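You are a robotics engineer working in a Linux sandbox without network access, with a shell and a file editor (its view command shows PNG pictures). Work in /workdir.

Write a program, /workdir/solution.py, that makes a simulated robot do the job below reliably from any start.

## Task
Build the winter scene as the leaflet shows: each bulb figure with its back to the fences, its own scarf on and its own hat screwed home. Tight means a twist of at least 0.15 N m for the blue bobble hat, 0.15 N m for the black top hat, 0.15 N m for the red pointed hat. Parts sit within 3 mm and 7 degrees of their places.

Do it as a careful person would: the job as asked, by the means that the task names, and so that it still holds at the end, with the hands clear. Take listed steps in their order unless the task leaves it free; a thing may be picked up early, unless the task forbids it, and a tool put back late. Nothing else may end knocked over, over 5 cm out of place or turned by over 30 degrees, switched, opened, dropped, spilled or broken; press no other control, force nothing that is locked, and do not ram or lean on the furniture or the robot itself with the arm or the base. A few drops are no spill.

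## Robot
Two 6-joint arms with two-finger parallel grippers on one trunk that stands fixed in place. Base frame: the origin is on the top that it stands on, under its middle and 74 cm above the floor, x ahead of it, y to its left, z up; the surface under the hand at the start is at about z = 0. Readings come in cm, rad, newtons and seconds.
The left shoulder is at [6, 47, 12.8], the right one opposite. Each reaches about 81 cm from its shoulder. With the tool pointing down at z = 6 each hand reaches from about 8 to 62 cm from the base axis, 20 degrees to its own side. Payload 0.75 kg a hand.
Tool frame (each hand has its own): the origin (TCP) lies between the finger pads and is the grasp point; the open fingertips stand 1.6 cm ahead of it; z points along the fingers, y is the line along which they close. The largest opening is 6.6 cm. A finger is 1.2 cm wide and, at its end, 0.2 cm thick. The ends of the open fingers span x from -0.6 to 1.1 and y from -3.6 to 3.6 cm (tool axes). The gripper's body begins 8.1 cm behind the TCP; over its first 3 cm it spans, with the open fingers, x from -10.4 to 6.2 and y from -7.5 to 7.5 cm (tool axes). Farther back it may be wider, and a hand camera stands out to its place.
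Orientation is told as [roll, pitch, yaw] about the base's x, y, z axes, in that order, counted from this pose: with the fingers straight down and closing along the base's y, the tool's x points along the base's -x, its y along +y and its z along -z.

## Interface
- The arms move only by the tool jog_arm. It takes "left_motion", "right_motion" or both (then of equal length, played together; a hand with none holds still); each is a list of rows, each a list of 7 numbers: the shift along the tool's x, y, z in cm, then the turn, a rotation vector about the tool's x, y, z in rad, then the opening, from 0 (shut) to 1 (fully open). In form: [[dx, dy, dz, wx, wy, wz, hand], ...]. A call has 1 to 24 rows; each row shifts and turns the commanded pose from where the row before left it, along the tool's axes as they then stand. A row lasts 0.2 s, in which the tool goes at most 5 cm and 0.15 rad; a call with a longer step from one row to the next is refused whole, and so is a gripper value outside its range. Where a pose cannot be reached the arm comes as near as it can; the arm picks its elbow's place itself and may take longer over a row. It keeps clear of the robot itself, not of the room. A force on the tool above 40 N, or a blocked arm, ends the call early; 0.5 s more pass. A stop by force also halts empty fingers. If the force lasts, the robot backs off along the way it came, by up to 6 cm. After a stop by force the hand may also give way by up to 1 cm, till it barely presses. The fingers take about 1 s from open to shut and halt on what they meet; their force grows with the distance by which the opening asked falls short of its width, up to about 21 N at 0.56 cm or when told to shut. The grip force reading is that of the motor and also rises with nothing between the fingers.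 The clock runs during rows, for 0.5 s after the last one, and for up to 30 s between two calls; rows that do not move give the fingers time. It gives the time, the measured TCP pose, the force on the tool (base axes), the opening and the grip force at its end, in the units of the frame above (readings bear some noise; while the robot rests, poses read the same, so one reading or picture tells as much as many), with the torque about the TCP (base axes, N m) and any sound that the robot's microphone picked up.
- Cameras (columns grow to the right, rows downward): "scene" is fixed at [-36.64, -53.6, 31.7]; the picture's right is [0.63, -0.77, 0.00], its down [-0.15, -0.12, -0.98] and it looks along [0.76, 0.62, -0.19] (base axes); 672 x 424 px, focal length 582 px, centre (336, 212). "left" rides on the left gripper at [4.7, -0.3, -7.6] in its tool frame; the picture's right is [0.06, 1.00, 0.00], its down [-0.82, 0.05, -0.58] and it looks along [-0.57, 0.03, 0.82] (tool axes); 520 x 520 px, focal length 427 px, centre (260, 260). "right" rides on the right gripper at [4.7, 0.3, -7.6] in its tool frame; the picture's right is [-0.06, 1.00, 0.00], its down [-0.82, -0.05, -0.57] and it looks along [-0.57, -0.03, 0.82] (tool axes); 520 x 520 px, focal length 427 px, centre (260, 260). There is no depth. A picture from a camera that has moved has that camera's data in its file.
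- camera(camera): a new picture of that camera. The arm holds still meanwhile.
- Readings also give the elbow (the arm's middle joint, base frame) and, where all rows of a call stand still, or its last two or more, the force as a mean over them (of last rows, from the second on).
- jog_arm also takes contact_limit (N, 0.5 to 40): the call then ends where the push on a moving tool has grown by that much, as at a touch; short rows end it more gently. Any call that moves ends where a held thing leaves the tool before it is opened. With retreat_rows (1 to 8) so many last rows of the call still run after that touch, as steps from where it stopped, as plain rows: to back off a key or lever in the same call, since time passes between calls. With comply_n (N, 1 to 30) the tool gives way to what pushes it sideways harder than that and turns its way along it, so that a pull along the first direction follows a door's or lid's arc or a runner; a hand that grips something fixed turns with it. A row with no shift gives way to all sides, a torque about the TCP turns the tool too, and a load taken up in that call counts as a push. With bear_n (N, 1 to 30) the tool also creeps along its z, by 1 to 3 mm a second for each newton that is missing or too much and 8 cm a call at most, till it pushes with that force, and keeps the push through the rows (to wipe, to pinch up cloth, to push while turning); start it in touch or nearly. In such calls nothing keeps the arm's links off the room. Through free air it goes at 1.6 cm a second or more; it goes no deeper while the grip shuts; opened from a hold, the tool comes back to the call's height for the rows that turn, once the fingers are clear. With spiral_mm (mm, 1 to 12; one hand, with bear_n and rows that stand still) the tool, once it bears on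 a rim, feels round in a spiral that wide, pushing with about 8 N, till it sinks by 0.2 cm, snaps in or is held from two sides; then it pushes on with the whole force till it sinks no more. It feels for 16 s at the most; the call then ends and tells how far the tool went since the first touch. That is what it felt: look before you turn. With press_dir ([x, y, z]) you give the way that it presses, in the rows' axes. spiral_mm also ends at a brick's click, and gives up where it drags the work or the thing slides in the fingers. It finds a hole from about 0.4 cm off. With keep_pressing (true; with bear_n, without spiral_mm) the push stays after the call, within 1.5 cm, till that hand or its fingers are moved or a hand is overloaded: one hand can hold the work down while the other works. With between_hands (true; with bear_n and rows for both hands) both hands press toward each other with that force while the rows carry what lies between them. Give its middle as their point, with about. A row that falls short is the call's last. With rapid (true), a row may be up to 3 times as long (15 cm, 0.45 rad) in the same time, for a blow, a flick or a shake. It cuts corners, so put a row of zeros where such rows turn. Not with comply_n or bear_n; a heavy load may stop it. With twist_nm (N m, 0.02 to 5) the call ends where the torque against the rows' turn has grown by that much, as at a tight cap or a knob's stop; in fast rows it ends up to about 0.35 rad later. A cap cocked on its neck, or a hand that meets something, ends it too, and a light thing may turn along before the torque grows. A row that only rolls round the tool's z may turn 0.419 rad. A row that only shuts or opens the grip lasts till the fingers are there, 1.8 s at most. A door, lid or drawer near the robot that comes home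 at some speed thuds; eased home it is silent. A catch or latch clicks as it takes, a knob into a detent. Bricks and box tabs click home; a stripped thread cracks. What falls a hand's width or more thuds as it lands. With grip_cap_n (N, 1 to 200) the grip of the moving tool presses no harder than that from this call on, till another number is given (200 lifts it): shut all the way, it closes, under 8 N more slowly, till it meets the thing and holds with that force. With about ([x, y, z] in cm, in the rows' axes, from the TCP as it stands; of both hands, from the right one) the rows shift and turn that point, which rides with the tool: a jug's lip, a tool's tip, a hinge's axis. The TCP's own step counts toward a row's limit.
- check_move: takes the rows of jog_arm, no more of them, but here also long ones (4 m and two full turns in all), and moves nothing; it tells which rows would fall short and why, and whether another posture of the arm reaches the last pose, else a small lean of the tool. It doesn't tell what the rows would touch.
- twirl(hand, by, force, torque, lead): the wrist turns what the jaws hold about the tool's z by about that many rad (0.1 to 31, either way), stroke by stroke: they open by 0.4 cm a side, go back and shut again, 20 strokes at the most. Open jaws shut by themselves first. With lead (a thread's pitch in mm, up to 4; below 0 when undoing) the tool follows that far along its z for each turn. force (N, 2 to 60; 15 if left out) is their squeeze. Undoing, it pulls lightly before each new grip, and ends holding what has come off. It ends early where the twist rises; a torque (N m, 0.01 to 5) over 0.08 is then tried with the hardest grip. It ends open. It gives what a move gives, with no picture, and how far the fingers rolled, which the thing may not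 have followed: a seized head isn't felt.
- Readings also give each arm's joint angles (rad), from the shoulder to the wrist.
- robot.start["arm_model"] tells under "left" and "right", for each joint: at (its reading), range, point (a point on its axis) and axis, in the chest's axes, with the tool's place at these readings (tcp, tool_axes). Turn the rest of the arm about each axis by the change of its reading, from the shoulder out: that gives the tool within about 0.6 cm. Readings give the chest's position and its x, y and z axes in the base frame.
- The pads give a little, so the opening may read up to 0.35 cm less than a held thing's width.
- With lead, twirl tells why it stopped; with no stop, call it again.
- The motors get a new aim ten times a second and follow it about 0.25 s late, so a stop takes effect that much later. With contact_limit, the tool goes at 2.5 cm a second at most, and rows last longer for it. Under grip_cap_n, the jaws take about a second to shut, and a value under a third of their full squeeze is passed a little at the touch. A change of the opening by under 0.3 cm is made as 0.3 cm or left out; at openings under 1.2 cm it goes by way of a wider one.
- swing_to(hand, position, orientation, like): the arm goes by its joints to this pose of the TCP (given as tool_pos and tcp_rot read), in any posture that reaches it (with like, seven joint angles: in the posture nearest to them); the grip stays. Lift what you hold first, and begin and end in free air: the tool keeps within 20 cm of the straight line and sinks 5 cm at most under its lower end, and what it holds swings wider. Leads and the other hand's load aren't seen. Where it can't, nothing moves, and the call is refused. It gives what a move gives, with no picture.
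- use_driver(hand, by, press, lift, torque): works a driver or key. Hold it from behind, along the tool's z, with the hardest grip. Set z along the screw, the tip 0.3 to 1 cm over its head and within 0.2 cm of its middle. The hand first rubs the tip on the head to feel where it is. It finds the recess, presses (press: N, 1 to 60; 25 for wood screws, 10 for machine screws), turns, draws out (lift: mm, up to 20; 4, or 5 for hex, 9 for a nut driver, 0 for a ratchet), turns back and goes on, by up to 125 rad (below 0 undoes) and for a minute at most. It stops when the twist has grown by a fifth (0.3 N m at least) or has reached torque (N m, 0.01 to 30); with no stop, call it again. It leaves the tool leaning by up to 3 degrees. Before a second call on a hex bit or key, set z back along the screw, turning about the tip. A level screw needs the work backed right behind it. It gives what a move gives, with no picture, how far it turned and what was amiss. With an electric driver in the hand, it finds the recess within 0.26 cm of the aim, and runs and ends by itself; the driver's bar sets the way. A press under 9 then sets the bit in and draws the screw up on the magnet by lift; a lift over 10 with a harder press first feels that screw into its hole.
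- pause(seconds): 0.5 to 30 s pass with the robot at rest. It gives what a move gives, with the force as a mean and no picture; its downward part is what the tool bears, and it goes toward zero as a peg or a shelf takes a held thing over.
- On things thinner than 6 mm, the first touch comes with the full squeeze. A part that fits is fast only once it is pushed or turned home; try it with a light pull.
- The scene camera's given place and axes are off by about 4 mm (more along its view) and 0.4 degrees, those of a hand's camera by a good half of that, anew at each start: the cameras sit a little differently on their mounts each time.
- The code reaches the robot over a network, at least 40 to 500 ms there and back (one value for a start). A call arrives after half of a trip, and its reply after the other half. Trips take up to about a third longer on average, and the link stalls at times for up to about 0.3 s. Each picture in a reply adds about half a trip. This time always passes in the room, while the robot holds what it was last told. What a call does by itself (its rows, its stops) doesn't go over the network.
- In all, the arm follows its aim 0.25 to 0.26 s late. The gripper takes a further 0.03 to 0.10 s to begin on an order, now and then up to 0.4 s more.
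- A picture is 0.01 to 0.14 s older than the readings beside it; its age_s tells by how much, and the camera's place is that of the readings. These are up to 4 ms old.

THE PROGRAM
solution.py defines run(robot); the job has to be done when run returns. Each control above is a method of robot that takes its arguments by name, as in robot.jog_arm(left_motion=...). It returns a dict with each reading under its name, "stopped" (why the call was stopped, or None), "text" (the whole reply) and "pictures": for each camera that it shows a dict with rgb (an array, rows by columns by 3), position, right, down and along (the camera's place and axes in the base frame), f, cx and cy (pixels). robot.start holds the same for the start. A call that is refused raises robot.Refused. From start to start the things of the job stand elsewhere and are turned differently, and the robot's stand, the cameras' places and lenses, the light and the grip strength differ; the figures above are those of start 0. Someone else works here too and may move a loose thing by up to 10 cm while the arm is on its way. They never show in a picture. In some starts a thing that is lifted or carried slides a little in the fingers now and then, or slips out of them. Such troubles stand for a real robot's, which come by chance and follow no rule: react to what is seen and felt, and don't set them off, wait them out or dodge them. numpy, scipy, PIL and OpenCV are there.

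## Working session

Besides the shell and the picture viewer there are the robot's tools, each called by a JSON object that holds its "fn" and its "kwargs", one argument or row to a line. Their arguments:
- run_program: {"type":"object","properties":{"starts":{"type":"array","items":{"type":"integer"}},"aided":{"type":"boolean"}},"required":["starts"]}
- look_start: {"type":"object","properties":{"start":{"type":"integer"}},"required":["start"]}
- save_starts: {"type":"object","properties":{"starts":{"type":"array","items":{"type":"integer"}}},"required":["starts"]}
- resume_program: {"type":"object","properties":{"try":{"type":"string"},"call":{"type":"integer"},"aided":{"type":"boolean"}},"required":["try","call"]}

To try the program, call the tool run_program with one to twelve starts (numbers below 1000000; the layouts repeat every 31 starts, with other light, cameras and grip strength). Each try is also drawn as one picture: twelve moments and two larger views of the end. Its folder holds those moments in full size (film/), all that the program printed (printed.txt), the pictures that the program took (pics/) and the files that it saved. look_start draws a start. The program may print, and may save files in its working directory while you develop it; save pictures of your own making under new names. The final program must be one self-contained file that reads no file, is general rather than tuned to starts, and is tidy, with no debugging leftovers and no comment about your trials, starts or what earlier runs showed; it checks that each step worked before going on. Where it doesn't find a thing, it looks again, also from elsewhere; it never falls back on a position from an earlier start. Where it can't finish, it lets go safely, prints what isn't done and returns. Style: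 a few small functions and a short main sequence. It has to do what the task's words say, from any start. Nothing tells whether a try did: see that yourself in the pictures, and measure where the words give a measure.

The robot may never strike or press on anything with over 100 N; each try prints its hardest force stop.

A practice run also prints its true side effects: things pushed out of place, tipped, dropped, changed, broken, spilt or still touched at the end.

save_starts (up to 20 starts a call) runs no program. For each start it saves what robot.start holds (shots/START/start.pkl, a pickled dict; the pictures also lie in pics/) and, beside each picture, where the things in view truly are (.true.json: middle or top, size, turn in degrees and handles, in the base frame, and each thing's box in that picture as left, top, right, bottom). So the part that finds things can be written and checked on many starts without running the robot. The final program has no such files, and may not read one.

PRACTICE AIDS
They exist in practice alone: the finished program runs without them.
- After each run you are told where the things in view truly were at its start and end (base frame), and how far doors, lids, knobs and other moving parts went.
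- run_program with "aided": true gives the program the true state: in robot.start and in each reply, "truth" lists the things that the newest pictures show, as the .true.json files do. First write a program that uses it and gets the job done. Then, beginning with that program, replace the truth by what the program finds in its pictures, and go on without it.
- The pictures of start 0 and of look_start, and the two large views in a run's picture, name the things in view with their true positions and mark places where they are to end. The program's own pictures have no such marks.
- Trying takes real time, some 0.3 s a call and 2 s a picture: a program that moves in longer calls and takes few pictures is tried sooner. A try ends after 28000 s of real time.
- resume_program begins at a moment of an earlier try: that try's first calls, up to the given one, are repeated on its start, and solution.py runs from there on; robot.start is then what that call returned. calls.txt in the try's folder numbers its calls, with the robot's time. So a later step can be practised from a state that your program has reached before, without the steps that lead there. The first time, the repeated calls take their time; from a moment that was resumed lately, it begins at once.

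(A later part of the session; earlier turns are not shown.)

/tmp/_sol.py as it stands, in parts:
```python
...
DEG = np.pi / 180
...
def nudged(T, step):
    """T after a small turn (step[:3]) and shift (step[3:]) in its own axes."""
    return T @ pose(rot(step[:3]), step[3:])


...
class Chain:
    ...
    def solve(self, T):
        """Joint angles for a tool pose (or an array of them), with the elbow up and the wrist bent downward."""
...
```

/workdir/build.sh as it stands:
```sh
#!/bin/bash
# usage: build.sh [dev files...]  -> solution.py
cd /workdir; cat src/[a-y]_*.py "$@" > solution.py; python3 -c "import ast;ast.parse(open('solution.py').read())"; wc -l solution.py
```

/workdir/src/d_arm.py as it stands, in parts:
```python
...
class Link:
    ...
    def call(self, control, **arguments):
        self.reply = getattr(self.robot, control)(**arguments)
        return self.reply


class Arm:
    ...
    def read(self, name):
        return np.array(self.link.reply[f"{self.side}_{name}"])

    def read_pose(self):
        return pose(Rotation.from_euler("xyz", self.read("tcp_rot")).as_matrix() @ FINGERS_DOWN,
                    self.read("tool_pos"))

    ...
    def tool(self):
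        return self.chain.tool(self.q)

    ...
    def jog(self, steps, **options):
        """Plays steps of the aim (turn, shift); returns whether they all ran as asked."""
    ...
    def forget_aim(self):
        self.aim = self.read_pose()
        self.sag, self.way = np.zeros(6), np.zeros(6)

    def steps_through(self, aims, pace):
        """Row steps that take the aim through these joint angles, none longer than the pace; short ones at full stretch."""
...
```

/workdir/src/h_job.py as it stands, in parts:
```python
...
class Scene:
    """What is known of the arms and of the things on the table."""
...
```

```bash
cd /workdir; grep -v "MOVED craft\|MOVED wooden" runs/090_start188/out.txt | sed -n '/== bobble hat 2/,/== top hat 5/p' | grep  "stroke\|==\|last\|MISSED\|edge\|turned\|ease" | head -70 | cut -c1-150 | sed 's/  */ /g'; sed -n 70,99p src/c_models.py
```

```text
 1096 == bobble hat 2 cpu157 real1093 mem416 call498
 1114 last 107 m0.63(l0.26 s0.68 n81) [-0.18 0.06 0.05] Terr[-0.01 0.03 -0.03] tilt 0/0
 1132 stroke right lead [-1.4 0.39 0.05] sag 1.19 moved [ 0.29 -0.11 -0.18] bend 1.62 True
 1146 MISSED (3.99, 32.3, None, array([-1.1, -2.9, 1.9]), 108) want 3.35
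 1180 == top hat 1 cpu162 real1137 mem416 call536
 1211 last 117 m0.44(l0.21 s0.60 n56) [-0.01 0.09 0. ] Terr[0.03 0.14 0.03] tilt 15/17
 1277 == top hat 2 cpu170 real1192 mem416 call582
 1299 last 124 m0.49(l0.28 s0.59 n55) [-0.15 -0. 0.02] Terr[-0.05 0.11 0.01] tilt 0/0
 1316 stroke right lead [-1.2 0.63 0.02] sag 1.17 moved [ 0.13 -0.04 -0.09] bend 1.36 True
 1330 MISSED (4.18, 32.3, None, array([-2. , -4. , 0.3]), 125) want 3.35
 1359 == pointed hat 1 cpu175 real1233 mem416 call620
 1381 last 133 m0.65(l0.29 s0.68 n79) [0.02 0.04 0. ] Terr[0.21 0.12 0.03] tilt 109/109
 1437 == pointed hat 2 cpu179 real1276 mem416 call664
 1464 last 140 m0.71(l0.26 s0.75 n89) [-0.11 -0.15 -0.04] Terr[ 0. 0.09 -0.08] tilt 0/0
 1482 stroke right lead [-0.95 0.61 0.05] sag 1.76 moved [ 0.13 -0.05 -0.13] bend 0.99 True
 1499 MISSED (3.99, 31.7, None, array([-4.7, -6.6, -0.4]), 141) want 3.35
 1529 == bobble hat 3 cpu184 real1318 mem416 call705
 1548 last 149 m0.65(l0.26 s0.69 n85) [-0.02 0.04 0.02] Terr[-0.03 0.06 -0.02] tilt 0/0
 1566 stroke right lead [-1.23 0.75 -0.01] sag 1.23 moved [ 0.11 0.02 -0.14] bend 1.63 True
 1582 stroke right lead [-1.42 0.75 -0. ] sag 1.23 moved [-0.1 -0.04 -0.01] bend 1.64 True
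 1596 MISSED (4.16, 31.8, None, array([1.2, 1.9, 3.3]), 150) want 3.35
 1629 == top hat 3 cpu189 real1371 mem416 call748
 1647 last 158 m0.49(l0.29 s0.56 n53) [0.01 0.04 0.02] Terr[-0.05 0.06 0.01] tilt 0/0
 1666 stroke right lead [-1.22 0.7 -0. ] sag 0.99 moved [ 0.01 -0.07 -0.1 ] bend 1.36 True
 1685 stroke right lead [-1.21 0.77 -0.01] sag 0.99 moved [ 0.05 -0.01 -0.1 ] bend 1.37 True
 1699 MISSED (4.03, 31.6, None, array([-0.3, -4. , 0.5]), 159) want 3.35
 1732 == pointed hat 3 cpu193 real1422 mem416 call790
 1756 last 167 m0.65(l0.27 s0.71 n80) [0.01 0.06 0.02] Terr[ 0.01 0.07 -0.01] tilt 0/0
 1773 stroke right lead [-1.08 0.61 0.01] sag 1.03 moved [-0.13 -0.08 -0.11] bend 0.93 True
 1791 stroke right lead [-0.92 0.74 -0. ] sag 1.02 moved [-0.04 0.12 -0.15] bend 0.94 True
 1799 edge 1 [-0.24 -0.08 -0.34] 0.7 -> [-0.07 -0. -0.11] 0.3 lead [-0.9 0.84 0.3 ]
 1810 stroke right lead [-0.93 0.79 0. ] sag 1.03 moved [ 0.18 -0.06 -0.12] bend 0.92 True
 1826 stroke right lead [-1.06 0.86 -0. ] sag 1.03 moved [-0.02 -0.02 -0.16] bend 0.93 True
 1834 edge 1 [-0.07 0.13 -0.27] 0.2 -> [-0.21 -0.02 -0.27] 0.4 lead [-1.07 0.98 0.4 ]
 1844 stroke right lead [-1.08 0.91 0.01] sag 1.03 moved [-0.08 0.08 -0.11] bend 0.93 True
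 1857 stroke right lead [-1.11 0.84 -0.01] sag 1.03 moved [-0.04 -0.06 -0.03] bend 0.94 False
 1861 turned 0.71 of 1.92 -> 12.2 right True [' w3.34 tq0.14', '! w3.34 tq-0.09']
 1866 edge 2 [-0.05 0.03 -0.27] 0.2 -> [-0.09 0.03 0.28] 0.2 lead [0.02 0.23 0.15]
 1876 stroke right lead [ 0.07 0.12 -0.01] sag 0.00 moved [0.03 0.03 0.02] bend 0.92 False
 1881 turned 0.40 of 0.42 -> 12.6 right True ['! w3.34 tq-0.09', '! w3.34 tq0.07']
 1887 == pointed hat 4 cpu195 real1498 mem416 call859
 1895 == bobble hat 4 cpu195 real1503 mem416 call864
 1909 last 172 m0.68(l0.27 s0.71 n85) [-0.06 0.07 0.04] Terr[-0.07 0.1 -0.12] tilt 0/0
 1928 stroke right lead [ 0.15 -0.21 -0.64] sag 0.04 moved [ 0.04 -0.09 -0.08] bend 1.62 True
 1936 edge 1 [-0.37 0.24 -0.09] 0.8 -> [-0.23 0.14 -0.1 ] 0.2 lead [-0.3 -0.04 -0.42]
 1945 stroke right lead [-0.3 -0.02 -0.42] sag 0.04 moved [-0.19 0.02 -0.07] bend 1.63 True
 1962 stroke right lead [-0.09 0.01 -0.46] sag 0.04 moved [-0.06 0.09 -0.04] bend 1.63 True
 1979 stroke right lead [-0.05 0.02 -0.51] sag 0.04 moved [-0.03 0.11 -0.02] bend 1.63 True
 1996 stroke right lead [-0.04 -0. -0.64] sag 0.04 moved [-0. 0.09 -0.05] bend 1.63 True
 2005 stroke right lead [-0.04 0.02 -0.73] sag 0.04 moved [-0.02 0.04 -0.02] bend 1.63 False
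 2010 turned 0.10 of 1.92 -> 15.4 right True [' w3.34 tq0.21', '! w3.34 tq-0.07']
 2022 stroke right lead [-0.01 0.04 -0.01] sag -0.00 moved [0.08 0.03 0. ] bend 1.63 False
 2027 turned 0.28 of 0.42 -> 15.6 right True ['! w3.34 tq-0.07', '! w3.34 tq-0.03']
 2032 == bobble hat 5 cpu197 real1572 mem416 call919
 2042 == top hat 4 cpu198 real1580 mem416 call925
 2060 last 177 m0.47(l0.25 s0.60 n56) [-0.01 0.03 0.01] Terr[-0.06 0.04 -0.01] tilt 0/0
 2076 stroke right lead [ 0.05 -0.23 -0.46] sag 0.19 moved [-0.18 0.08 -0.1 ] bend 1.37 True
 2084 edge 2 [-0.23 -0.12 -0.35] 0.6 -> [-0.11 0.03 -0.05] 0.3 lead [-0.05 0.27 0.15]
 2094 stroke right lead [-0.07 0.15 -0.01] sag 0.19 moved [ 0.05 -0.05 -0.01] bend 1.35 True
 2110 stroke right lead [-0.06 0.05 -0.14] sag 0.19 moved [ 0.21 -0.19 -0.05] bend 1.35 True
 2118 edge 1 [0.05 0.18 0.3 ] 0.5 -> [0.1 0.15 0.07] 0.4 lead [-0.2 -0.08 -0.32]
 2124 stroke right lead [-0.14 -0.04 -0.31] sag 0.19 moved [ 0.13 -0.08 -0.04] bend 1.36 False
 2129 turned 1.00 of 1.92 -> 12.5 right True [' w3.34 tq0.10', '! w3.34 tq-0.12']
 2140 stroke right lead [ 0.04 0.13 -0.01] sag -0.00 moved [-0.05 0.09 -0.01] bend 1.36 False
 2144 turned 0.25 of 0.42 -> 12.7 right True ['! w3.34 tq-0.12', '! w3.49 tq0.01']
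 2149 == top hat 5 cpu200 real1638 mem416 call973


def scarf(paint):
    section = (2.2, 0), (2.7, 0), (2.84, 0.25), (2.84, 0.75), (2.7, 1), (2.2, 1), (2.08, 0.75), (2.08, 0.25), (2.2, 0)
    return Shape(Lathe([(r, z, paint) for r, z in section]), spacing=0.4)


def hat(brim, body, crown):
    inside = [(0, 2.1, body), (1.37, 2.1, body), (1.37, 0.3, brim), (1.5, 0, brim)]
    return Shape(Lathe(inside + [(2.1, 0, brim), (2.1, 0.4, brim)] + crown), spacing=0.4)


def board(*rails):
    return Shape(box(12, 13, (0, 0.8), "wood"), *(box(11, y, (0.8, z), "wood") for y, z in rails), spacing=1.5)


PENGUIN = bulb("black", "black", "black", (4.4, 2.1, 46, "white"), (8.35, 0.95, 49, "white"))
SNOWMAN = bulb("white", "white", "white", *((z, 0.22, 5, "black") for z in (4.05, 5.05, 6.0)), (8.3, 0.2, 11, "brown"))
ELF = bulb("green", "black", "skin", *((z, 0.15, 8, "yellow") for z in (3.95, 4.9, 5.75)), (8.12, 0.2, 11, "red"))
TREE, FENCE = tree(), fence()
BOBBLE_HAT = hat("white", "blue", [(1.7, 0.4, "blue"), (1.7, 2.35, "blue"), (1.5, 2.9, "blue"), (0.9, 3.35, "blue")]
                 + arc(0.55, 4.0, -60, 90, "white"))
TOP_HAT = hat("black", "black", [(1.72, 0.4, "red"), (1.72, 1.1, "black"), (1.72, 3.43, "black"), (0, 3.43, "black")])
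POINTED_HAT = hat("white", "red", [(1.72, 0.4, "red"), (1.72, 2.3, "red")] + arc(0.57, 5.6, -60, 90, "white"))
FIGURE_BOARD = board(((4.5, 9.5), 2.3), ((-3.2, -0.8), 2.3), ((-10.2, -7.8), 2.3))
HAT_BOARD = board(((-7.8, -7.0), 1.5), ((-5.0, -4.2), 1.5))
LEAFLET = Shape(Block(np.r_[grid((-22, 22), (-9.6, 9.6), (0,)), grid((-22, 22), (-2, 2), (26.5,))]), spacing=5)
WALLS = Shape(box(60, (65.5, 80), (0, 70)), box((36, 50), 80, (0, 70)), spacing=20)  # from midway between the boards
UNSEEN = Shape(box((15, 70), 70, (0, 13)), box((48, 80), 70, (0, 30)), box((66, 80), 70, (0, 70)), box(80, (62, 80), (0, 70)),
               spacing=20)
```

```bash
cd /workdir; cat rl.py | head -60; cat _p1.py | head -40
```

```text
from dev import *
def pickles(p):
    f=open(p,'rb');L=[]
    while True:
        try:L.append(pickle.load(f))
        except EOFError:return L
class Run:
    def __init__(s,name):
        s.d=d='/workdir/runs/'+name;s.start=pickle.load(open(d+'/start.pkl','rb'));s.log=pickles(d+'/log.pkl');s.c=c=pickle.load(open(d+'/cal.pkl','rb'));s.sc=sc=Scene(Fake(s.start))
        for a in sc.arms:a.assume(c[a.side]);a.table_colour=c[a.side+'_col']
        F=c['furniture'];sc.furniture=list(zip((FIGURE_BOARD,HAT_BOARD,LEAFLET,WALLS),[*F[:3],shift(*(F[0]+F[1])[:3,3]/2)]));sc.ground=Ground.__new__(Ground);sc.ground.room=c['room'];s.by={t.name:t for t in(sc.plaque,*sc.things)};s.G=c['G']
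    def at(s,i):
        l=s.log[i];sc=s.sc;sc.link.reply=dict(l['read'],stopped=None,text='')
        for n,(T,p) in l['things'].items():s.by[n].pose,s.by[n].placed=T,p
        for a in sc.arms:a.load,a.grip=(s.by[l['loads'][a.side][0]],l['loads'][a.side][1]) if a.side in l['loads'] else(None,None)
        return l
    def view(s,i):
        l=s.at(i);a=s.sc.arms[l['side']=='right'];a.picture=lambda:View(a,dict(l['pic'],rgb=cv2.imdecode(l['png'],1)));return s.sc.picture(a)
    def truth(s,i,w):return [(carry(s.G,t['centre']).round(2),round(t['yaw']+heading(s.G)/DEG),t['tilt']) for t in s.log[i]['truth'] or [] if w in t['name']]
    def im(s,i,names=(),pieces=()):
        v=s.view(i);P=[(s.by[n].shape,s.by[n].pose) for n in names if s.by[n].pose is not None]+list(pieces)+[(a.load.shape,a.tool@a.grip) for a in s.sc.arms if a.load]
        im=draw(v,P);cv2.putText(im,str(i),(4,20),0,.7,(0,0,255),2);return im
def sheet(ims,name,cols=3,size=400):
    ims=[cv2.resize(i,(size,size),interpolation=cv2.INTER_AREA) for i in ims];ims+=[0*ims[0]]*(-len(ims)%cols)
    cv2.imwrite('/workdir/v/'+name+'.png',np.vstack([np.hstack(ims[k:k+cols]) for k in range(0,len(ims),cols)]))
from dev import *
seed=int(sys.argv[2]) if len(sys.argv)>2 else 0
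for n in eval(sys.argv[1]):
    sc=truth_scene(n,seed);out=[];t0=time.time()
    s0=plaque_slack(sc,sc.plaque.pose);T=better_plaque_pose(sc)
    if T is not None:out.append('plaque %.2f>%.2f by %s %.0f'%(s0,plaque_slack(sc,T),(T-sc.plaque.pose)[:2,3].round(1),wrap(heading(T)-heading(sc.plaque.pose))/DEG));sc.plaque.pose=T
    elif s0<.085:out.append('PLAQUE STUCK %.2f'%s0)
    for step in sc.steps:
        for th in step*2:
            if th.placed:continue
            if th.pose is None:th.pose=th.places()[0];th.placed=True;continue
            s=''
            try:
                for k in range(4):
                    t=time.time();M=plan_moves(sc,th)
                    for m in M:
                        th.pose=m.end;p=carry(inv(m.grip),PAD*UP)
                        s+=' %s%.0f'%(m.arm.side[0],180-lean(m.grip)/DEG)+('@%.1f,%.1f'%(p[0],p[2]) if length(p-th.pinches[0].point)>.1 else '')+('' if m.last else '>%s%s'%('L'*int(lean(m.end)>1),m.end[:3,3].round()))
                    s+=' (%.0fs)'%(time.time()-t) if time.time()-t>3 else ''
                    if m.last:b=postures_for(m.arm,th,m.end,m.grip,rise_for(th))[:2,2].min();s+=' BEND%.2f'%b if b<.7 else ''
                    if m.last:th.pose=th.pose@shift(z=-th.thread);th.placed=True;break
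                if k or len(M)>1 or 'BEND' in s:out.append(th.name+s)
            except Trouble as e:out.append(th.name+s+' FAIL(%.0fs)'%(time.time()-t))
    print(n,' | '.join(out),'%.0fs'%(time.time()-t0),flush=True)
```

```bash
cd /workdir; grep -H "short by" runs/0[6-9]*/out.txt | cut -c6-200 | sed 's/  */ /g' | head -30; echo; grep -h -o "stroke [a-z]* lead \[[^]]*\]" runs/0[789]*/out.txt | wc -l; python3 - <<'E'
import glob,re,numpy as np
for d in sorted(glob.glob('runs/0[789][0-9]_start*')):
    try:t=open(d+'/out.txt').read()
    except:continue
    L=[(s,[float(x) for x in m.split()]) for s,m in re.findall(r'stroke (\w+) lead \[(.*?)\]',t)]
    for side in('left','right'):
        A=np.array([v for s,v in L if s==side])
        if len(A) and np.hypot(A[:,0],A[:,1]).max()>.75:print(d,side,np.hypot(A[:,0],A[:,1]).max().round(2),'short' if 'short by' in t else '')
E
grep -n "short by\|out of reach" -r runs/090_start188/*.txt | cut -c1-400; grep -rn "swing_to" runs/*/calls.txt | head -3; grep -l swing_to exp/* old -r | head
```

```text
068_start132/out.txt: 2101 !! [" row 11 (row 11: the arm would meet the robot's body; short by 0.4 cm and 0.052 rad)"] [(array([ 1.17, -0.41, 2.73, -0.89, 1.24, -1.42]), array([24., 42., 9.
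068_start132/out.txt: 2106 !! [" row 1 (row 1: the arm would meet the robot's body; short by 1.2 cm and 0.122 rad)"] [(array([ 1.17, -0.41, 2.73, -0.89, 1.24, -1.42]), array([24., 42., 9.])
068_start132/out.txt: 2172 !! [" row 2 (row 2: the arm would meet the robot's body; short by 0.5 cm and 0.017 rad)"] [(array([ 1.17, -0.46, 2.74, -0.9 , 1.33, -1.67]), array([24., 44., 11.])
068_start132/out.txt: 2177 !! [" row 1 (row 1: the arm would meet the robot's body; short by 3.4 cm and 0.087 rad)"] [(array([ 1.17, -0.46, 2.74, -0.9 , 1.33, -1.67]), array([24., 44., 10.])
068_start132/out.txt: 2241 !! [" row 2 (row 2: the arm would meet the robot's body; short by 0.3 cm and 0.017 rad)"] [(array([ 1.18, -0.45, 2.74, -0.91, 1.33, -1.67]), array([24., 44., 10.])
068_start132/out.txt: 2245 !! [" row 1 (row 1: the arm would meet the robot's body; short by 3.3 cm and 0.087 rad)"] [(array([ 1.18, -0.45, 2.75, -0.91, 1.32, -1.66]), array([24., 44., 10.])
068_start132/out.txt: 2311 !! [" row 3 (row 3: the arm would meet the robot's body; short by 2.6 cm and 0.087 rad)"] [(array([ 1.15, -0.44, 2.74, -0.92, 1.29, -1.67]), array([24., 43., 10.])
068_start132/out.txt: 2315 !! [" row 1 (row 1: the arm would meet the robot's body; short by 3.0 cm and 0.087 rad)"] [(array([ 1.15, -0.44, 2.74, -0.92, 1.29, -1.67]), array([24., 43., 10.])
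068_start132/out.txt: 2380 !! [" row 3 (row 3: the arm would meet the robot's body; short by 2.6 cm and 0.087 rad)"] [(array([ 1.19, -0.43, 2.74, -0.9 , 1.32, -1.63]), array([24., 43., 10.])
068_start132/out.txt: 2384 !! [" row 1 (row 1: the arm would meet the robot's body; short by 2.8 cm and 0.087 rad)"] [(array([ 1.19, -0.43, 2.74, -0.91, 1.32, -1.63]), array([24., 43., 10.])
068_start132/out.txt: 2449 !! [" row 2 (row 2: the arm would meet the robot's body; short by 0.5 cm and 0.017 rad)"] [(array([ 1.16, -0.45, 2.74, -0.91, 1.32, -1.68]), array([24., 44., 10.])
068_start132/out.txt: 2454 !! [" row 1 (row 1: the arm would meet the robot's body; short by 3.4 cm and 0.087 rad)"] [(array([ 1.16, -0.45, 2.74, -0.91, 1.32, -1.68]), array([24., 44., 10.])
068_start139/out.txt: 2010 !! [" row 22 (row 22: the arm would meet the robot's body; short by 1.1 cm and 0.07 rad)"] [(array([-1.14, -0.45, 1.24, 2.1 , 2.07, -0.59]), array([20., 41., 62.]
068_start140/out.txt: 2604 !! [' row 2 (row 2: the arm would meet the other arm; short by 0.3 cm and 0.017 rad)'] [(array([0.91, 0.51, 0.52, 0.18, 1.73, 2.09]), array([36., -4., 34.]), array([
068_start144/out.txt: 1180 !! [" row 24 (row 24: the arm would meet the robot's body; short by 0.6 cm and 0.035 rad)"] [(array([-1.14, -0.34, 1.91, 1.85, 2.17, -1.18]), array([27., 53., 47.
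068_start144/out.txt: 1469 !! [' row 1 (row 1: the arm is stretched; short by 0.6 cm and 0.0 rad)'] [(array([1.19, 0.95, 0.26, 0.04, 1.67, 2.77]), array([28., 9., 17.]), array([-1.4, -4.9, -0
073_start155/out.txt: 695 !! [' row 23 (row 23: joint 5 at its end (1 is at the shoulder); short by 1.4 cm and 0.07 rad)'] [(array([-1.02, -0.41, 2.02, 1.79, 2.2 , -1.24]), array([26., 49.
074_start159/out.txt: 2653 !! [' row 4 (row 4: the arm is stretched; short by 0.6 cm and 0.0 rad)'] [(array([ 0.93, 1.05, 0.25, -0. , 1.42, -0.04]), array([45., 6., 13.]), array([-4.1, -3
074_start159/out.txt: 2747 !! [' row 4 (row 4: the arm is stretched; short by 0.6 cm and 0.0 rad)'] [(array([ 0.93, 1.04, 0.28, 0. , 1.41, -0.05]), array([45., 6., 12.]), array([-3.9, -5
074_start168/out.txt: 593 !! [' row 20 (row 20: joint 6 at its end (1 is at the shoulder); short by 0.1 cm and 0.105 rad)'] [(array([0.87, 0.62, 0.93, 0.02, 1.42, 3.05]), array([42., 5., 15.
074_start168/out.txt: 620 !! [' row 20 (row 20: joint 6 at its end (1 is at the shoulder); short by 0.1 cm and 0.122 rad)'] [(array([0.88, 0.6 , 1.02, 0. , 1.35, 3.06]), array([41., 5., 13.
074_start168/out.txt: 647 !! [' row 19 (row 19: joint 6 at its end (1 is at the shoulder); short by 0.2 cm and 0.105 rad)'] [(array([0.88, 0.63, 0.96, 0.01, 1.39, 3.05]), array([42., 4., 14.
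074_start168/out.txt: 674 !! [' row 19 (row 19: joint 6 at its end (1 is at the shoulder); short by 0.2 cm and 0.105 rad)'] [(array([0.87, 0.61, 1.01, 0.01, 1.35, 3.06]), array([42., 5., 13.
074_start168/out.txt: 701 !! [' row 19 (row 19: joint 6 at its end (1 is at the shoulder); short by 0.2 cm and 0.105 rad)'] [(array([0.88, 0.63, 0.96, 0.01, 1.38, 3.06]), array([42., 4., 13.
074_start168/out.txt: 728 !! [' row 20 (row 20: joint 6 at its end (1 is at the shoulder); short by 0.2 cm and 0.105 rad)'] [(array([0.88, 0.61, 1.02, 0.02, 1.35, 3.06]), array([41., 5., 13.
074_start168/out.txt: 742 !! [' row 19 (row 19: joint 6 at its end (1 is at the shoulder); short by 0.2 cm and 0.052 rad)'] [(array([ 0.88, 0.61, 1.02, 0. , 1.34, -3.05]), array([42., 5
074_start168/out.txt: 746 !! [' row 2 (row 2: joint 6 at its end (1 is at the shoulder); short by 0.5 cm and 0.035 rad)'] [(array([ 0.88, 0.61, 1.02, -0.01, 1.34, -3.06]), array([42., 5.,
074_start168/out.txt: 756 !! [' row 1 (row 1: joint 6 at its end (1 is at the shoulder); short by 0.4 cm and 0.052 rad)'] [(array([ 0.89, 0.6 , 1. , -0.01, 1.36, -3.06]), array([42., 5.,
074_start168/out.txt: 783 !! [' row 1 (row 1: joint 6 at its end (1 is at the shoulder); short by 1.6 cm and 0.0 rad)'] [(array([ 0.87, 0.97, 0.34, 0.04, 1.98, -3.04]), array([41., 6., 1
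074_start168/out.txt: 800 !! [' row 6 (row 6: joint 6 at its end (1 is at the shoulder); short by 0.3 cm and 0.0 rad)'] [(array([ 0.86, 1.03, 0.2 , 0.04, 2.03, -3.04]), array([42., 5., 1

635
runs/082_start171 left 1.39 
runs/082_start175 left 1.1 
runs/088_start179 left 1.57 
runs/089_start179 left 1.46 
runs/090_start183 left 1.55 
runs/090_start188 right 1.61 short
runs/090_start189 left 0.8 
runs/090_start192 right 0.94 
runs/090_start194 right 1.54 
runs/090_start188/out.txt:50:  590   !!  [" row 1 (row 1: the arm would meet the robot's body; short by 0.9 cm and 0.052 rad)"] [(array([-1.14, -0.53,  1.66,  2.01,  2.16, -0.07]), array([ 21., -44.,  55.]), array([ 0.1,  2.3, -4.7]))] advance
runs/012_start13/calls.txt:173:173 337.2 s swing_to
runs/012_start13/calls.txt:180:180 352.1 s swing_to
runs/012_start13/calls.txt:188:188 367.7 s swing_to
exp/t2.py
old/src_0800/d_arm.py
```

```bash
cd /workdir; for r in 090_start183 090_start194 082_start171; do echo "--- $r"; grep "stroke\|!! \|== .*hat\|slack" runs/$r/out.txt | awk '/stroke/{k=$3 $NF; if(k==p&&$NF=="True")next; p=k} {print}' | cut -c1-110 | sed 's/  */ /g' | head -32; done; grep -n -B3 -A12 swing_to old/src_0800/d_arm.py | head -40; cat exp/t2.py | head -40
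```

```text
--- 090_start183
 242 slack 0.069 ('-> 0.121', 'd[-2.5 0. 0. ] t0.0 y0.0')
 957 == bobble hat 1 cpu126 real954 mem417 call454
 1058 == bobble hat 2 cpu131 real1006 mem417 call503
 1094 stroke left lead [-1.16 -1.03 0.03] sag 0.62 moved [-0.17 -0.02 -0.08] bend 0.80 True
 1193 stroke left lead [-0.96 -0.98 -0.27] sag 0.62 moved [ 0.11 -0.1 0.07] bend 0.81 False
 1211 stroke left lead [-0.09 -0.07 -0.37] sag 0.00 moved [-0.02 -0.04 -0.01] bend 0.81 False
 1221 == bobble hat 3 cpu133 real1079 mem417 call574
 1233 == top hat 1 cpu133 real1084 mem417 call580
 1310 == top hat 2 cpu138 real1126 mem417 call621
 1349 stroke left lead [ 0.1 0.23 -0.67] sag 0.11 moved [ 0.05 0.08 -0.08] bend 1.10 True
 1454 stroke left lead [-0.13 0.01 -0.65] sag 0.11 moved [-0.09 -0.02 -0. ] bend 1.10 False
 1470 stroke left lead [-0.05 0.07 0. ] sag -0.00 moved [ 0. 0.01 -0. ] bend 1.10 False
 1480 == top hat 3 cpu140 real1207 mem417 call692
 1490 == pointed hat 1 cpu140 real1213 mem417 call697
 1583 == pointed hat 2 cpu145 real1260 mem417 call746
 1617 stroke left lead [ 0.12 0.22 -0.02] sag -0.10 moved [-0.08 0.07 -0.06] bend 1.27 True
 1718 stroke left lead [-0.16 -0.03 -0.79] sag -0.10 moved [ 0.17 0.17 -0.03] bend 1.28 False
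 1735 stroke left lead [0.07 0.02 0. ] sag -0.00 moved [ 0.05 -0. -0.01] bend 1.29 False
 1746 == pointed hat 3 cpu146 real1343 mem417 call812
--- 090_start194
 232 slack 0.066 ('-> 0.124', 'd[ 2. -2. 0.] t0.0 y-0.0')
 816 == bobble hat 1 cpu143 real964 mem417 call406
 901 == bobble hat 2 cpu147 real1011 mem417 call453
 940 stroke right lead [-1.16 0.15 -0.69] sag -0.05 moved [ 0.11 -0.14 -0.09] bend 1.24 True
 1032 stroke right lead [-1.34 0.33 -0.85] sag -0.05 moved [ 0.01 -0.01 -0.02] bend 1.24 False
 1050 stroke right lead [-0.03 0.09 0. ] sag 0.00 moved [-0.16 0.06 -0.02] bend 1.25 True
 1062 stroke right lead [ 0.1 -0.04 -0.07] sag 0.00 moved [ 0.05 -0.06 0. ] bend 1.24 False
 1071 == bobble hat 3 cpu149 real1099 mem417 call525
 1078 == top hat 1 cpu150 real1103 mem417 call530
 1155 == top hat 2 cpu154 real1144 mem417 call572
 1194 stroke left lead [-0.6 -0.07 0.03] sag 1.14 moved [-0.15 0.06 -0.14] bend 0.92 True
 1282 stroke left lead [-0.37 -0.1 -0.23] sag 1.15 moved [0.02 0.01 0.03] bend 0.86 False
 1301 stroke left lead [0.04 0.09 0.02] sag 0.00 moved [ 0.04 -0.03 -0. ] bend 0.91 False
 1310 == top hat 3 cpu156 real1220 mem417 call643
 1321 == pointed hat 1 cpu157 real1226 mem417 call648
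 1397 == pointed hat 2 cpu161 real1269 mem417 call693
 1437 stroke left lead [ 0.37 0.23 -0.33] sag 0.07 moved [ 0.47 0.2 -0.11] bend 0.62 True
 1536 stroke left lead [ 0.16 0.07 -0.87] sag 0.07 moved [ 0.02 -0.11 -0.07] bend 0.61 False
 1553 stroke left lead [ 0.13 -0.09 0.02] sag -0.00 moved [ 0.07 -0.14 -0.31] bend 0.62 False
 1563 == pointed hat 3 cpu163 real1356 mem417 call765
--- 082_start171
 296 slack 0.068 ('-> 0.123', 'd[-1.5 2. 0. ] t0.0 y0.0')
 964 == bobble hat 1 cpu121 real1061 mem417 call459
 1050 == bobble hat 2 cpu125 real1124 mem417 call503
 1083 stroke left lead [-0.66 -0.77 -1.02] sag -0.96 moved [ 0.22 0.02 -0.09] bend 0.69 True
 1157 stroke left lead [-0.83 -0.79 -1.28] sag -0.96 moved [-0.03 0.03 -0.19] bend 0.69 False
 1173 stroke left lead [0.02 0.02 0.03] sag 0.00 moved [0.13 0.19 0.04] bend 0.70 True
 1187 stroke left lead [ 0.05 -0.09 -0.03] sag -0.00 moved [ 0.06 0.04 -0.03] bend 0.72 False
 1196 == bobble hat 3 cpu126 real1222 mem417 call563
 1204 == top hat 1 cpu127 real1228 mem417 call568
 1299 == top hat 2 cpu132 real1298 mem417 call618
 1341 stroke right lead [ 0.41 -0.46 -0.23] sag 0.24 moved [-0.04 0.09 -0.08] bend 1.03 True
 1421 stroke right lead [ 0.25 -0.24 -0.68] sag 0.24 moved [ 0.04 0.07 -0.04] bend 1.04 False
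 1435 stroke right lead [-0.01 -0.02 0. ] sag -0.00 moved [-0.01 -0.04 -0.01] bend 1.04 False
 1443 == top hat 3 cpu134 real1394 mem417 call680
 1453 == pointed hat 1 cpu135 real1401 mem417 call684
 1524 == pointed hat 2 cpu139 real1456 mem417 call727
 1558 stroke right lead [ 0.16 -0.01 -0.58] sag 0.08 moved [ 0.15 -0.05 -0.14] bend 1.49 True
 1638 stroke right lead [ 0.22 0.13 -0.81] sag 0.08 moved [ 0. 0. -0.02] bend 1.49 False
 1651 stroke right lead [-0.02 -0.03 -0.01] sag -0.00 moved [ 0.02 0.06 -0.01] bend 1.49 False
 1661 == pointed hat 3 cpu140 real1554 mem417 call777
95-        """Bends the elbow back if it has snapped through; rows cannot do that."""
96-        if self.read("joint angles")[3] < self.motors.crook + 0.05:
97-            T = shift(*2 * unit(self.motors.shoulder - self.motors.links(self.q)[1])) @ self.read_pose()
98:            self.link.call("swing_to", hand=self.side, position=T[:3, 3].tolist(), orientation=self.read("tcp_rot").tolist(),
99-                           like=np.insert(self.motors.solve(T), 2, 0).tolist())
100-            self.forget_aim()
101-            self.aim = T
102-
103-    def steps_through(self, aims, pace):
104-        """Row steps that take the aim through these joint angles, none longer than the pace."""
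105-        steps, here = [], self.aim
106-        start = self.motors.solve(here)
107-        for end in aims:
108-            for count in itertools.count(1):
109-                poses = [here] + [self.motors.tool(start + (end - start) * (k + 1) / count) for k in range(count)]
110-                leg = np.array([step_between(a, b) for a, b in zip(poses, poses[1:])])
def run(robot):
    h=H(robot);L,R=h.L,h.R
    def show(a,b,name,off,dist=15):
        g=1 if a is L else -1
        P=np.array([33,12.*g,20+off])
        h.go(a,shift(z=max(0,24-a.tool[2,3]))@a.tool)
        for k,yaw in enumerate((0,-45,-80,90)):
            if not h.go(a,P,hand_axes(g*yaw*DEG)):continue
            if k==0:h.pic(a,name+' own')
            h.view(b,P-[0,0,off],dist,hand_axes(g*80*DEG,-60*DEG),name,row=170) if k==0 else (a.jog([np.zeros(6)]*2),h.pic(b,name))
            print(name,yaw,a.tool[:3,3],[(t['centre'],t['yaw'],t['tilt']) for t in h.log[-1]['truth'] if name in t['name'] and t['centre'][2]>12])
        h.go(a,P+[0,0,5],hand_axes(90*DEG,-40*DEG))
        h.view(b,P+[0,0,4],dist,hand_axes(g*80*DEG,-80*DEG),name+' under',row=170)
        h.go(a,P,hand_axes(0))
        h.park(b)
    def back(a,T):
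        h.go(a,shift(z=12)@T);h.line(a,shift(z=2.5)@T,3,3);a.settle(shift(z=2.5)@T,T)
        h.line(a,shift(z=.1)@T,.4);print('back',step_between(T,a.tool)[3:],a.read('force'))
        a.set_opening(a.width+1.5);h.line(a,shift(z=10)@T,1);h.go(a,shift(z=max(0,24-a.tool[2,3]))@a.tool)
    for yaw,p,d in((0,10,35),(40,-20,30),(90,-20,30),(0,35,32),(-60,10,30)):
        h.view(R,[37,-22,0],d,hand_axes(yaw*DEG,p*DEG),'board')
    for n in('blue b','pointed','top hat'):
        for yaw,p in((0,-20),(70,-30),(-50,-10)): h.view(R,h.c(n),19,hand_axes(yaw*DEG,p*DEG),n,row=150)
    for name,dz,off in(('blue b',-.2,1),('top hat',.9,1),('red scarf',1.1,1)):
        T=pose(hand_axes(0),h.c(name)+[0.1,.3,dz])@shift(x=-.3)
        h.pick(R,T);show(R,L,name,off,15);back(R,T)
    h.park(R)
    for yaw,p,d in((0,10,35),(-40,-20,34),(-90,-10,34),(0,35,32),(60,10,30)):
        h.view(L,[37,37,0],d,hand_axes(yaw*DEG,p*DEG),'board')
    h.view(L,[52,5,8],45,hand_axes(-40*DEG,-20*DEG),'leaflet')
    h.park(L)
    h.view(R,[52,5,8],45,hand_axes(40*DEG,-20*DEG),'leaflet')
    h.park(R)
    # aim semantics
    a=L
    def mid(tag):
        qs=[]
        q0=a.chain.solve(a.aim)
        for sg in(1,-1):
            a.jog(a.steps_through([q0-sg*2.5*DEG*k for k in(1,1,.6,.3,.1,0,0)],3));qs.append(a.chain.solve(a.read_pose()))
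```

```bash
cd /workdir; cat > exp/aim.py <<'E'

def run(robot):
    np.set_printoptions(precision=2,suppress=True,linewidth=170)
    sc=Scene(robot);a=sc.arms[0];L=sc.link
    def raw(steps):
        rows=[[*map(float,s[3:]),*map(float,s[:3]),1.0] for s in steps]
        L.call('jog_arm',left_motion=rows)
        for s in steps:a.aim=nudged(a.aim,s)
        ex=[l for l in L.reply['text'].split('\n') if 'short' in l or 'command' in l]
        if ex:print('   TEXT',ex,L.reply['stopped'])
    def mid(tag):
        qs=[];q0=a.motors.solve(a.aim)
        for sg in(1,-1):
            raw(a.steps_through([q0-sg*2.5*DEG*k for k in(1,1,.6,.3,.1,0,0)],3));qs.append(a.q)
        print(tag,'lead',a.aim[:3,3]-a.motors.tool(np.mean(qs,0))[:3,3],'joints',(q0-np.mean(qs,0))/DEG)
    def go(d,n):
        return [np.r_[0,0,0,np.array(d,float)@a.aim[:3,:3]]]*n
    mid('start')
    out,back=go((3,-1.5,0),12),go((-3,1.5,0),12)
    raw(out+back);mid('within one call')
    a.aim=a.read_pose();T=a.aim
    L.call('swing_to',hand='left',position=a.read('tool_pos').tolist(),orientation=a.read('tcp_rot').tolist(),like=a.read('joint angles').tolist())
    print(L.reply['time_s'],a.read_pose()[:3,3]-T[:3,3],L.reply['text'][:200]);mid('swing')
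    out,back=go((3,-1.5,0),12),go((-3,1.5,0),12)
    raw(out);print('at end',a.read_pose()[:3,3],'asked',a.aim[:3,3]);raw(back);mid('two calls')
    a.aim=a.read_pose();T=a.aim;t=L.reply['time_s']
    L.call('swing_to',hand='left',position=a.read('tool_pos').tolist(),orientation=a.read('tcp_rot').tolist(),like=a.read('joint angles').tolist())
    print(L.reply['time_s']-t,a.read_pose()[:3,3]-T[:3,3]);mid('swing')
E
./build.sh exp/aim.py
```

```text
2277 solution.py
```

{"fn": "run_program", "kwargs": {
  "starts": [0],
  "aided": true
}}

```text
start 0: the program crashed; ended at 13 s after 7 calls; force stops 0; side effects: none; picture: runs/091_start0/film.png
truly, at the start (base frame, cm): pale blue plaque middle [26.8, 6.3, 0.9], turned -8.0 degrees; penguin bulb middle [44.4, 37.1, 6.6], turned -89.0 degrees; yellow scarf ring middle [31.0, -30.3, 2.0], turned 90.0 degrees; snowman bulb middle [44.5, 29.6, 6.6], turned 1.0 degrees; red scarf ring middle [31.0, -14.7, 2.0], turned 90.0 degrees; elf bulb middle [44.3, 44.6, 6.6], turned -89.0 degrees; purple scarf ring middle [31.0, -22.5, 2.0], turned 90.0 degrees; wooden fir tree middle [35.2, 49.6, 4.9], turned 1.0 degrees; craft stick fence middle [28.4, 42.9, 4.0], turned -89.0 degrees; wooden fir tree middle [35.5, 29.0, 5.7], turned 91.0 degrees; craft stick fence middle [28.5, 30.9, 4.0], turned -89.0 degrees; blue bobble hat middle [48.2, -17.1, 3.1], turned -9.0 degrees; black top hat middle [23.2, -10.2, 2.2], turned 83.0 degrees; red pointed hat middle [42.3, -12.0, 2.2], turned 80.0 degrees; figure board middle [37.4, 37.1, 1.2], turned -89.0 degrees; hat board middle [37.0, -22.5, 0.8], turned -90.0 degrees
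truly, at the end (base frame, cm): pale blue plaque middle [26.8, 6.3, 0.9], turned -8.0 degrees; penguin bulb middle [44.4, 37.1, 6.6], turned -89.0 degrees; yellow scarf ring middle [31.0, -30.3, 2.0], turned 90.0 degrees; snowman bulb middle [44.5, 29.6, 6.6], turned 1.0 degrees; red scarf ring middle [31.0, -14.7, 2.0], turned 90.0 degrees; elf bulb middle [44.3, 44.6, 6.6], turned -89.0 degrees; purple scarf ring middle [31.0, -22.5, 2.0], turned 90.0 degrees; wooden fir tree middle [35.2, 49.6, 4.9], turned 1.0 degrees; craft stick fence middle [28.4, 42.9, 4.0], turned -89.0 degrees; wooden fir tree middle [35.5, 29.0, 5.7], turned 91.0 degrees; craft stick fence middle [28.5, 30.9, 4.0], turned -89.0 degrees; blue bobble hat middle [48.2, -17.1, 3.1], turned -9.0 degrees; black top hat middle [23.2, -10.2, 2.2], turned 83.0 degrees; red pointed hat middle [42.3, -12.0, 2.2], turned 80.0 degrees; winter scene leaflet middle [63.0, 7.5, 13.3], turned -90.0 degrees; hat board middle [37.0, -22.5, 0.8], turned -90.0 degrees
start lead [-0.01  0.02  0.05] joints [-0.06 -0.15  0.1   0.1  -0.12  0.1 ]
   TEXT ['left hand out of reach, approached as far as the arm can: row 5 (row 5: the arm is stretched; short by 3.4 cm and 0.0 rad)'] None
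within one call lead [-12.17   5.93   0.19] joints [  2.26 -40.69  64.83   0.01 -24.58   2.36]
12.7 [ 0.09 -0.05 -0.75] time_s: 12.7
left_tool_pos: [48.62, 19.87, 24.5]
left_tcp_rot: [0.026, 0.042, -0.004]
left_force: [2.8, -1.0, 2.7]
left_ft_torque: [0.03, 0.05, 0.01]
left_grip_width: 6.6
left_grip_force: 0.1
left_joi
Traceback (most recent call last):
  File "solution.py", line 2272, in run
    print(L.reply['time_s'],a.read_pose()[:3,3]-T[:3,3],L.reply['text'][:200]);mid('swing')
                                                                               ~~~^^^^^^^^^
  File "solution.py", line 2263, in mid
    raw(a.steps_through([q0-sg*2.5*DEG*k for k in(1,1,.6,.3,.1,0,0)],3));qs.append(a.q)
    ~~~^^^^^^^^^^^^^^^^^^^^^^^^^^^^^^^^^^^^^^^^^^^^^^^^^^^^^^^^^^^^^^^^^
  File "solution.py", line 2256, in raw
    L.call('jog_arm',left_motion=rows)
    ~~~~~~^^^^^^^^^^^^^^^^^^^^^^^^^^^^
  File "solution.py", line 494, in call
    self.reply = getattr(self.robot, control)(**arguments)
                 ~~~~~~~~~~~~~~~~~~~~~~~~~~~~^^^^^^^^^^^^^
Refused: the rows must be a list of 1 to 24 entries
```

```bash
cd /workdir; cut -c1-600 runs/091_start0/printed.txt; ./build.sh src/z_main.py
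```

```text
start lead [-0.01  0.02  0.05] joints [-0.06 -0.15  0.1   0.1  -0.12  0.1 ]
   TEXT ['left hand out of reach, approached as far as the arm can: row 5 (row 5: the arm is stretched; short by 3.4 cm and 0.0 rad)'] None
within one call lead [-12.17   5.93   0.19] joints [  2.26 -40.69  64.83   0.01 -24.58   2.36]
12.7 [ 0.09 -0.05 -0.75] time_s: 12.7
left_tool_pos: [48.62, 19.87, 24.5]
left_tcp_rot: [0.026, 0.042, -0.004]
left_force: [2.8, -1.0, 2.7]
left_ft_torque: [0.03, 0.05, 0.01]
left_grip_width: 6.6
left_grip_force: 0.1
left_joi
Traceback (most recent call last):
  File "solution.py", line 2272, in run
    print(L.reply['time_s'],a.read_pose()[:3,3]-T[:3,3],L.reply['text'][:200]);mid('swing')
                                                                               ~~~^^^^^^^^^
  File "solution.py", line 2263, in mid
    raw(a.steps_through([q0-sg*2.5*DEG*k for k in(1,1,.6,.3,.1,0,0)],3));qs.append(a.q)
    ~~~^^^^^^^^^^^^^^^^^^^^^^^^^^^^^^^^^^^^^^^^^^^^^^^^^^^^^^^^^^^^^^^^^
  File "solution.py", line 2256, in raw
    L.call('jog_arm',left_motion=rows)
    ~~~~~~^^^^^^^^^^^^^^^^^^^^^^^^^^^^
  File "solution.py", line 494, in call
    self.reply = getattr(self.robot, control)(**arguments)
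                 ~~~~~~~~~~~~~~~~~~~~~~~~~~~~^^^^^^^^^^^^^
Refused: the rows must be a list of 1 to 24 entries
2367 solution.py
```

```bash
cd /workdir; cat > exp/aim.py <<'E'

def run(robot):
    np.set_printoptions(precision=2,suppress=True,linewidth=170)
    sc=Scene(robot);a=sc.arms[0];L=sc.link;home=a.q
    def mid(tag):
        qs=[];q0=home
        a.jog(a.steps_through([q0],3))
        for sg in(1,-1):
            a.jog(a.steps_through([q0-sg*2.5*DEG*k for k in(1,1,.6,.3,.1,0,0)],3));qs.append(a.q)
        print(tag,'lead',a.aim[:3,3]-a.motors.tool(np.mean(qs,0))[:3,3],'joints',(q0-np.mean(qs,0))/DEG)
    def go(d,n):
        return [np.r_[0,0,0,np.array(d,float)@a.aim[:3,:3]]]*n
    def swing():
        a.forget_aim();T=a.aim;t=L.reply['time_s']
        L.call('swing_to',hand='left',position=a.read('tool_pos').tolist(),orientation=a.read('tcp_rot').tolist(),like=a.read('joint angles').tolist())
        print('swing took',L.reply['time_s']-t,a.read_pose()[:3,3]-T[:3,3])
    mid('start')
    for k in range(2):
        print(a.jog(go((1.5,-.7,0),20)),L.reply['text'].split('\n')[-1][-200:]);mid('after short')
        swing();mid('swung')
    print(a.jog([np.array([0,0,.4,0,0,0])]*14),[l for l in L.reply['text'].split('\n') if 'short' in l]);mid('after roll short')
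    swing();mid('swung')
E
./build.sh exp/aim.py
```

```text
2271 solution.py
```

{"fn": "run_program", "kwargs": {
  "starts": [0],
  "aided": true
}}

```text
start 0: the program ran to its end; ended at 86 s after 32 calls; force stops 0; side effects: none; picture: runs/092_start0/film.png
truly, at the start (base frame, cm): pale blue plaque middle [26.8, 6.3, 0.9], turned -8.0 degrees; penguin bulb middle [44.4, 37.1, 6.6], turned -89.0 degrees; yellow scarf ring middle [31.0, -30.3, 2.0], turned 90.0 degrees; snowman bulb middle [44.5, 29.6, 6.6], turned 1.0 degrees; red scarf ring middle [31.0, -14.7, 2.0], turned 90.0 degrees; elf bulb middle [44.3, 44.6, 6.6], turned -89.0 degrees; purple scarf ring middle [31.0, -22.5, 2.0], turned 90.0 degrees; wooden fir tree middle [35.2, 49.6, 4.9], turned 1.0 degrees; craft stick fence middle [28.4, 42.9, 4.0], turned -89.0 degrees; wooden fir tree middle [35.5, 29.0, 5.7], turned 91.0 degrees; craft stick fence middle [28.5, 30.9, 4.0], turned -89.0 degrees; blue bobble hat middle [48.2, -17.1, 3.1], turned -9.0 degrees; black top hat middle [23.2, -10.2, 2.2], turned 83.0 degrees; red pointed hat middle [42.3, -12.0, 2.2], turned 80.0 degrees; figure board middle [37.4, 37.1, 1.2], turned -89.0 degrees; hat board middle [37.0, -22.5, 0.8], turned -90.0 degrees
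truly, at the end (base frame, cm): pale blue plaque middle [26.8, 6.3, 0.9], turned -8.0 degrees; penguin bulb middle [44.4, 37.1, 6.6], turned -89.0 degrees; yellow scarf ring middle [31.0, -30.3, 2.0], turned 90.0 degrees; snowman bulb middle [44.5, 29.6, 6.6], turned 1.0 degrees; red scarf ring middle [31.0, -14.7, 2.0], turned 90.0 degrees; elf bulb middle [44.3, 44.6, 6.6], turned -89.0 degrees; purple scarf ring middle [31.0, -22.5, 2.0], turned 90.0 degrees; wooden fir tree middle [35.2, 49.6, 4.9], turned 1.0 degrees; craft stick fence middle [28.4, 42.9, 4.0], turned -89.0 degrees; wooden fir tree middle [35.5, 29.0, 5.7], turned 91.0 degrees; craft stick fence middle [28.5, 30.9, 4.0], turned -89.0 degrees; blue bobble hat middle [48.2, -17.1, 3.1], turned -9.0 degrees; black top hat middle [23.2, -10.2, 2.2], turned 83.0 degrees; red pointed hat middle [42.3, -12.0, 2.2], turned 80.0 degrees; figure board middle [37.4, 37.1, 1.2], turned -89.0 degrees; hat board middle [37.0, -22.5, 0.8], turned -90.0 degrees
start lead [0.01 0.   0.13] joints [-0.04 -0.18 -0.02  0.06 -0.12  0.03]
False chest axes: [[1.0, 0.0, 0.0], [0.0, 1.0, 0.0], [0.0, 0.0, 1.0]]
after short lead [-0.21 -0.27  0.29] joints [ 0.55 -0.08 -0.45 -0.05  0.4   0.55]
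swing took 1.0 [ 0.03 -0.03 -0.19]
swung lead [ 0.01 -0.05  0.85] joints [ 0.02 -0.78 -0.68  0.07 -0.01  0.03]
False chest axes: [[1.0, 0.0, 0.0], [0.0, 1.0, 0.0], [0.0, 0.0, 1.0]]
after short lead [-0.07 -0.13  0.33] joints [ 0.07  0.13 -0.79  0.31  0.71 -0.58]
swing took 1.0 [ 0.02 -0.05 -0.17]
swung lead [0.02 0.04 0.81] joints [-0.09 -0.76 -0.62  0.04  0.09 -0.18]
False ['left hand out of reach, approached as far as the arm can: row 10 (row 10: joint 6 at its end (1 is at the shoulder); short by 0.1 cm and 0.332 rad)']
after roll short lead [-0.02 -0.14 -0.45] joints [ 0.16  0.41  0.37  0.07 -0.23  0.66]
swing took 1.0999999999999943 [ 0.05 -0.06 -0.16]
swung lead [0.06 0.01 0.77] joints [-0.08 -0.77 -0.54  0.02 -0.13 -0.02]
```

```bash
cd /workdir; ./build.sh src/z_main.py
```

```text
2367 solution.py
```

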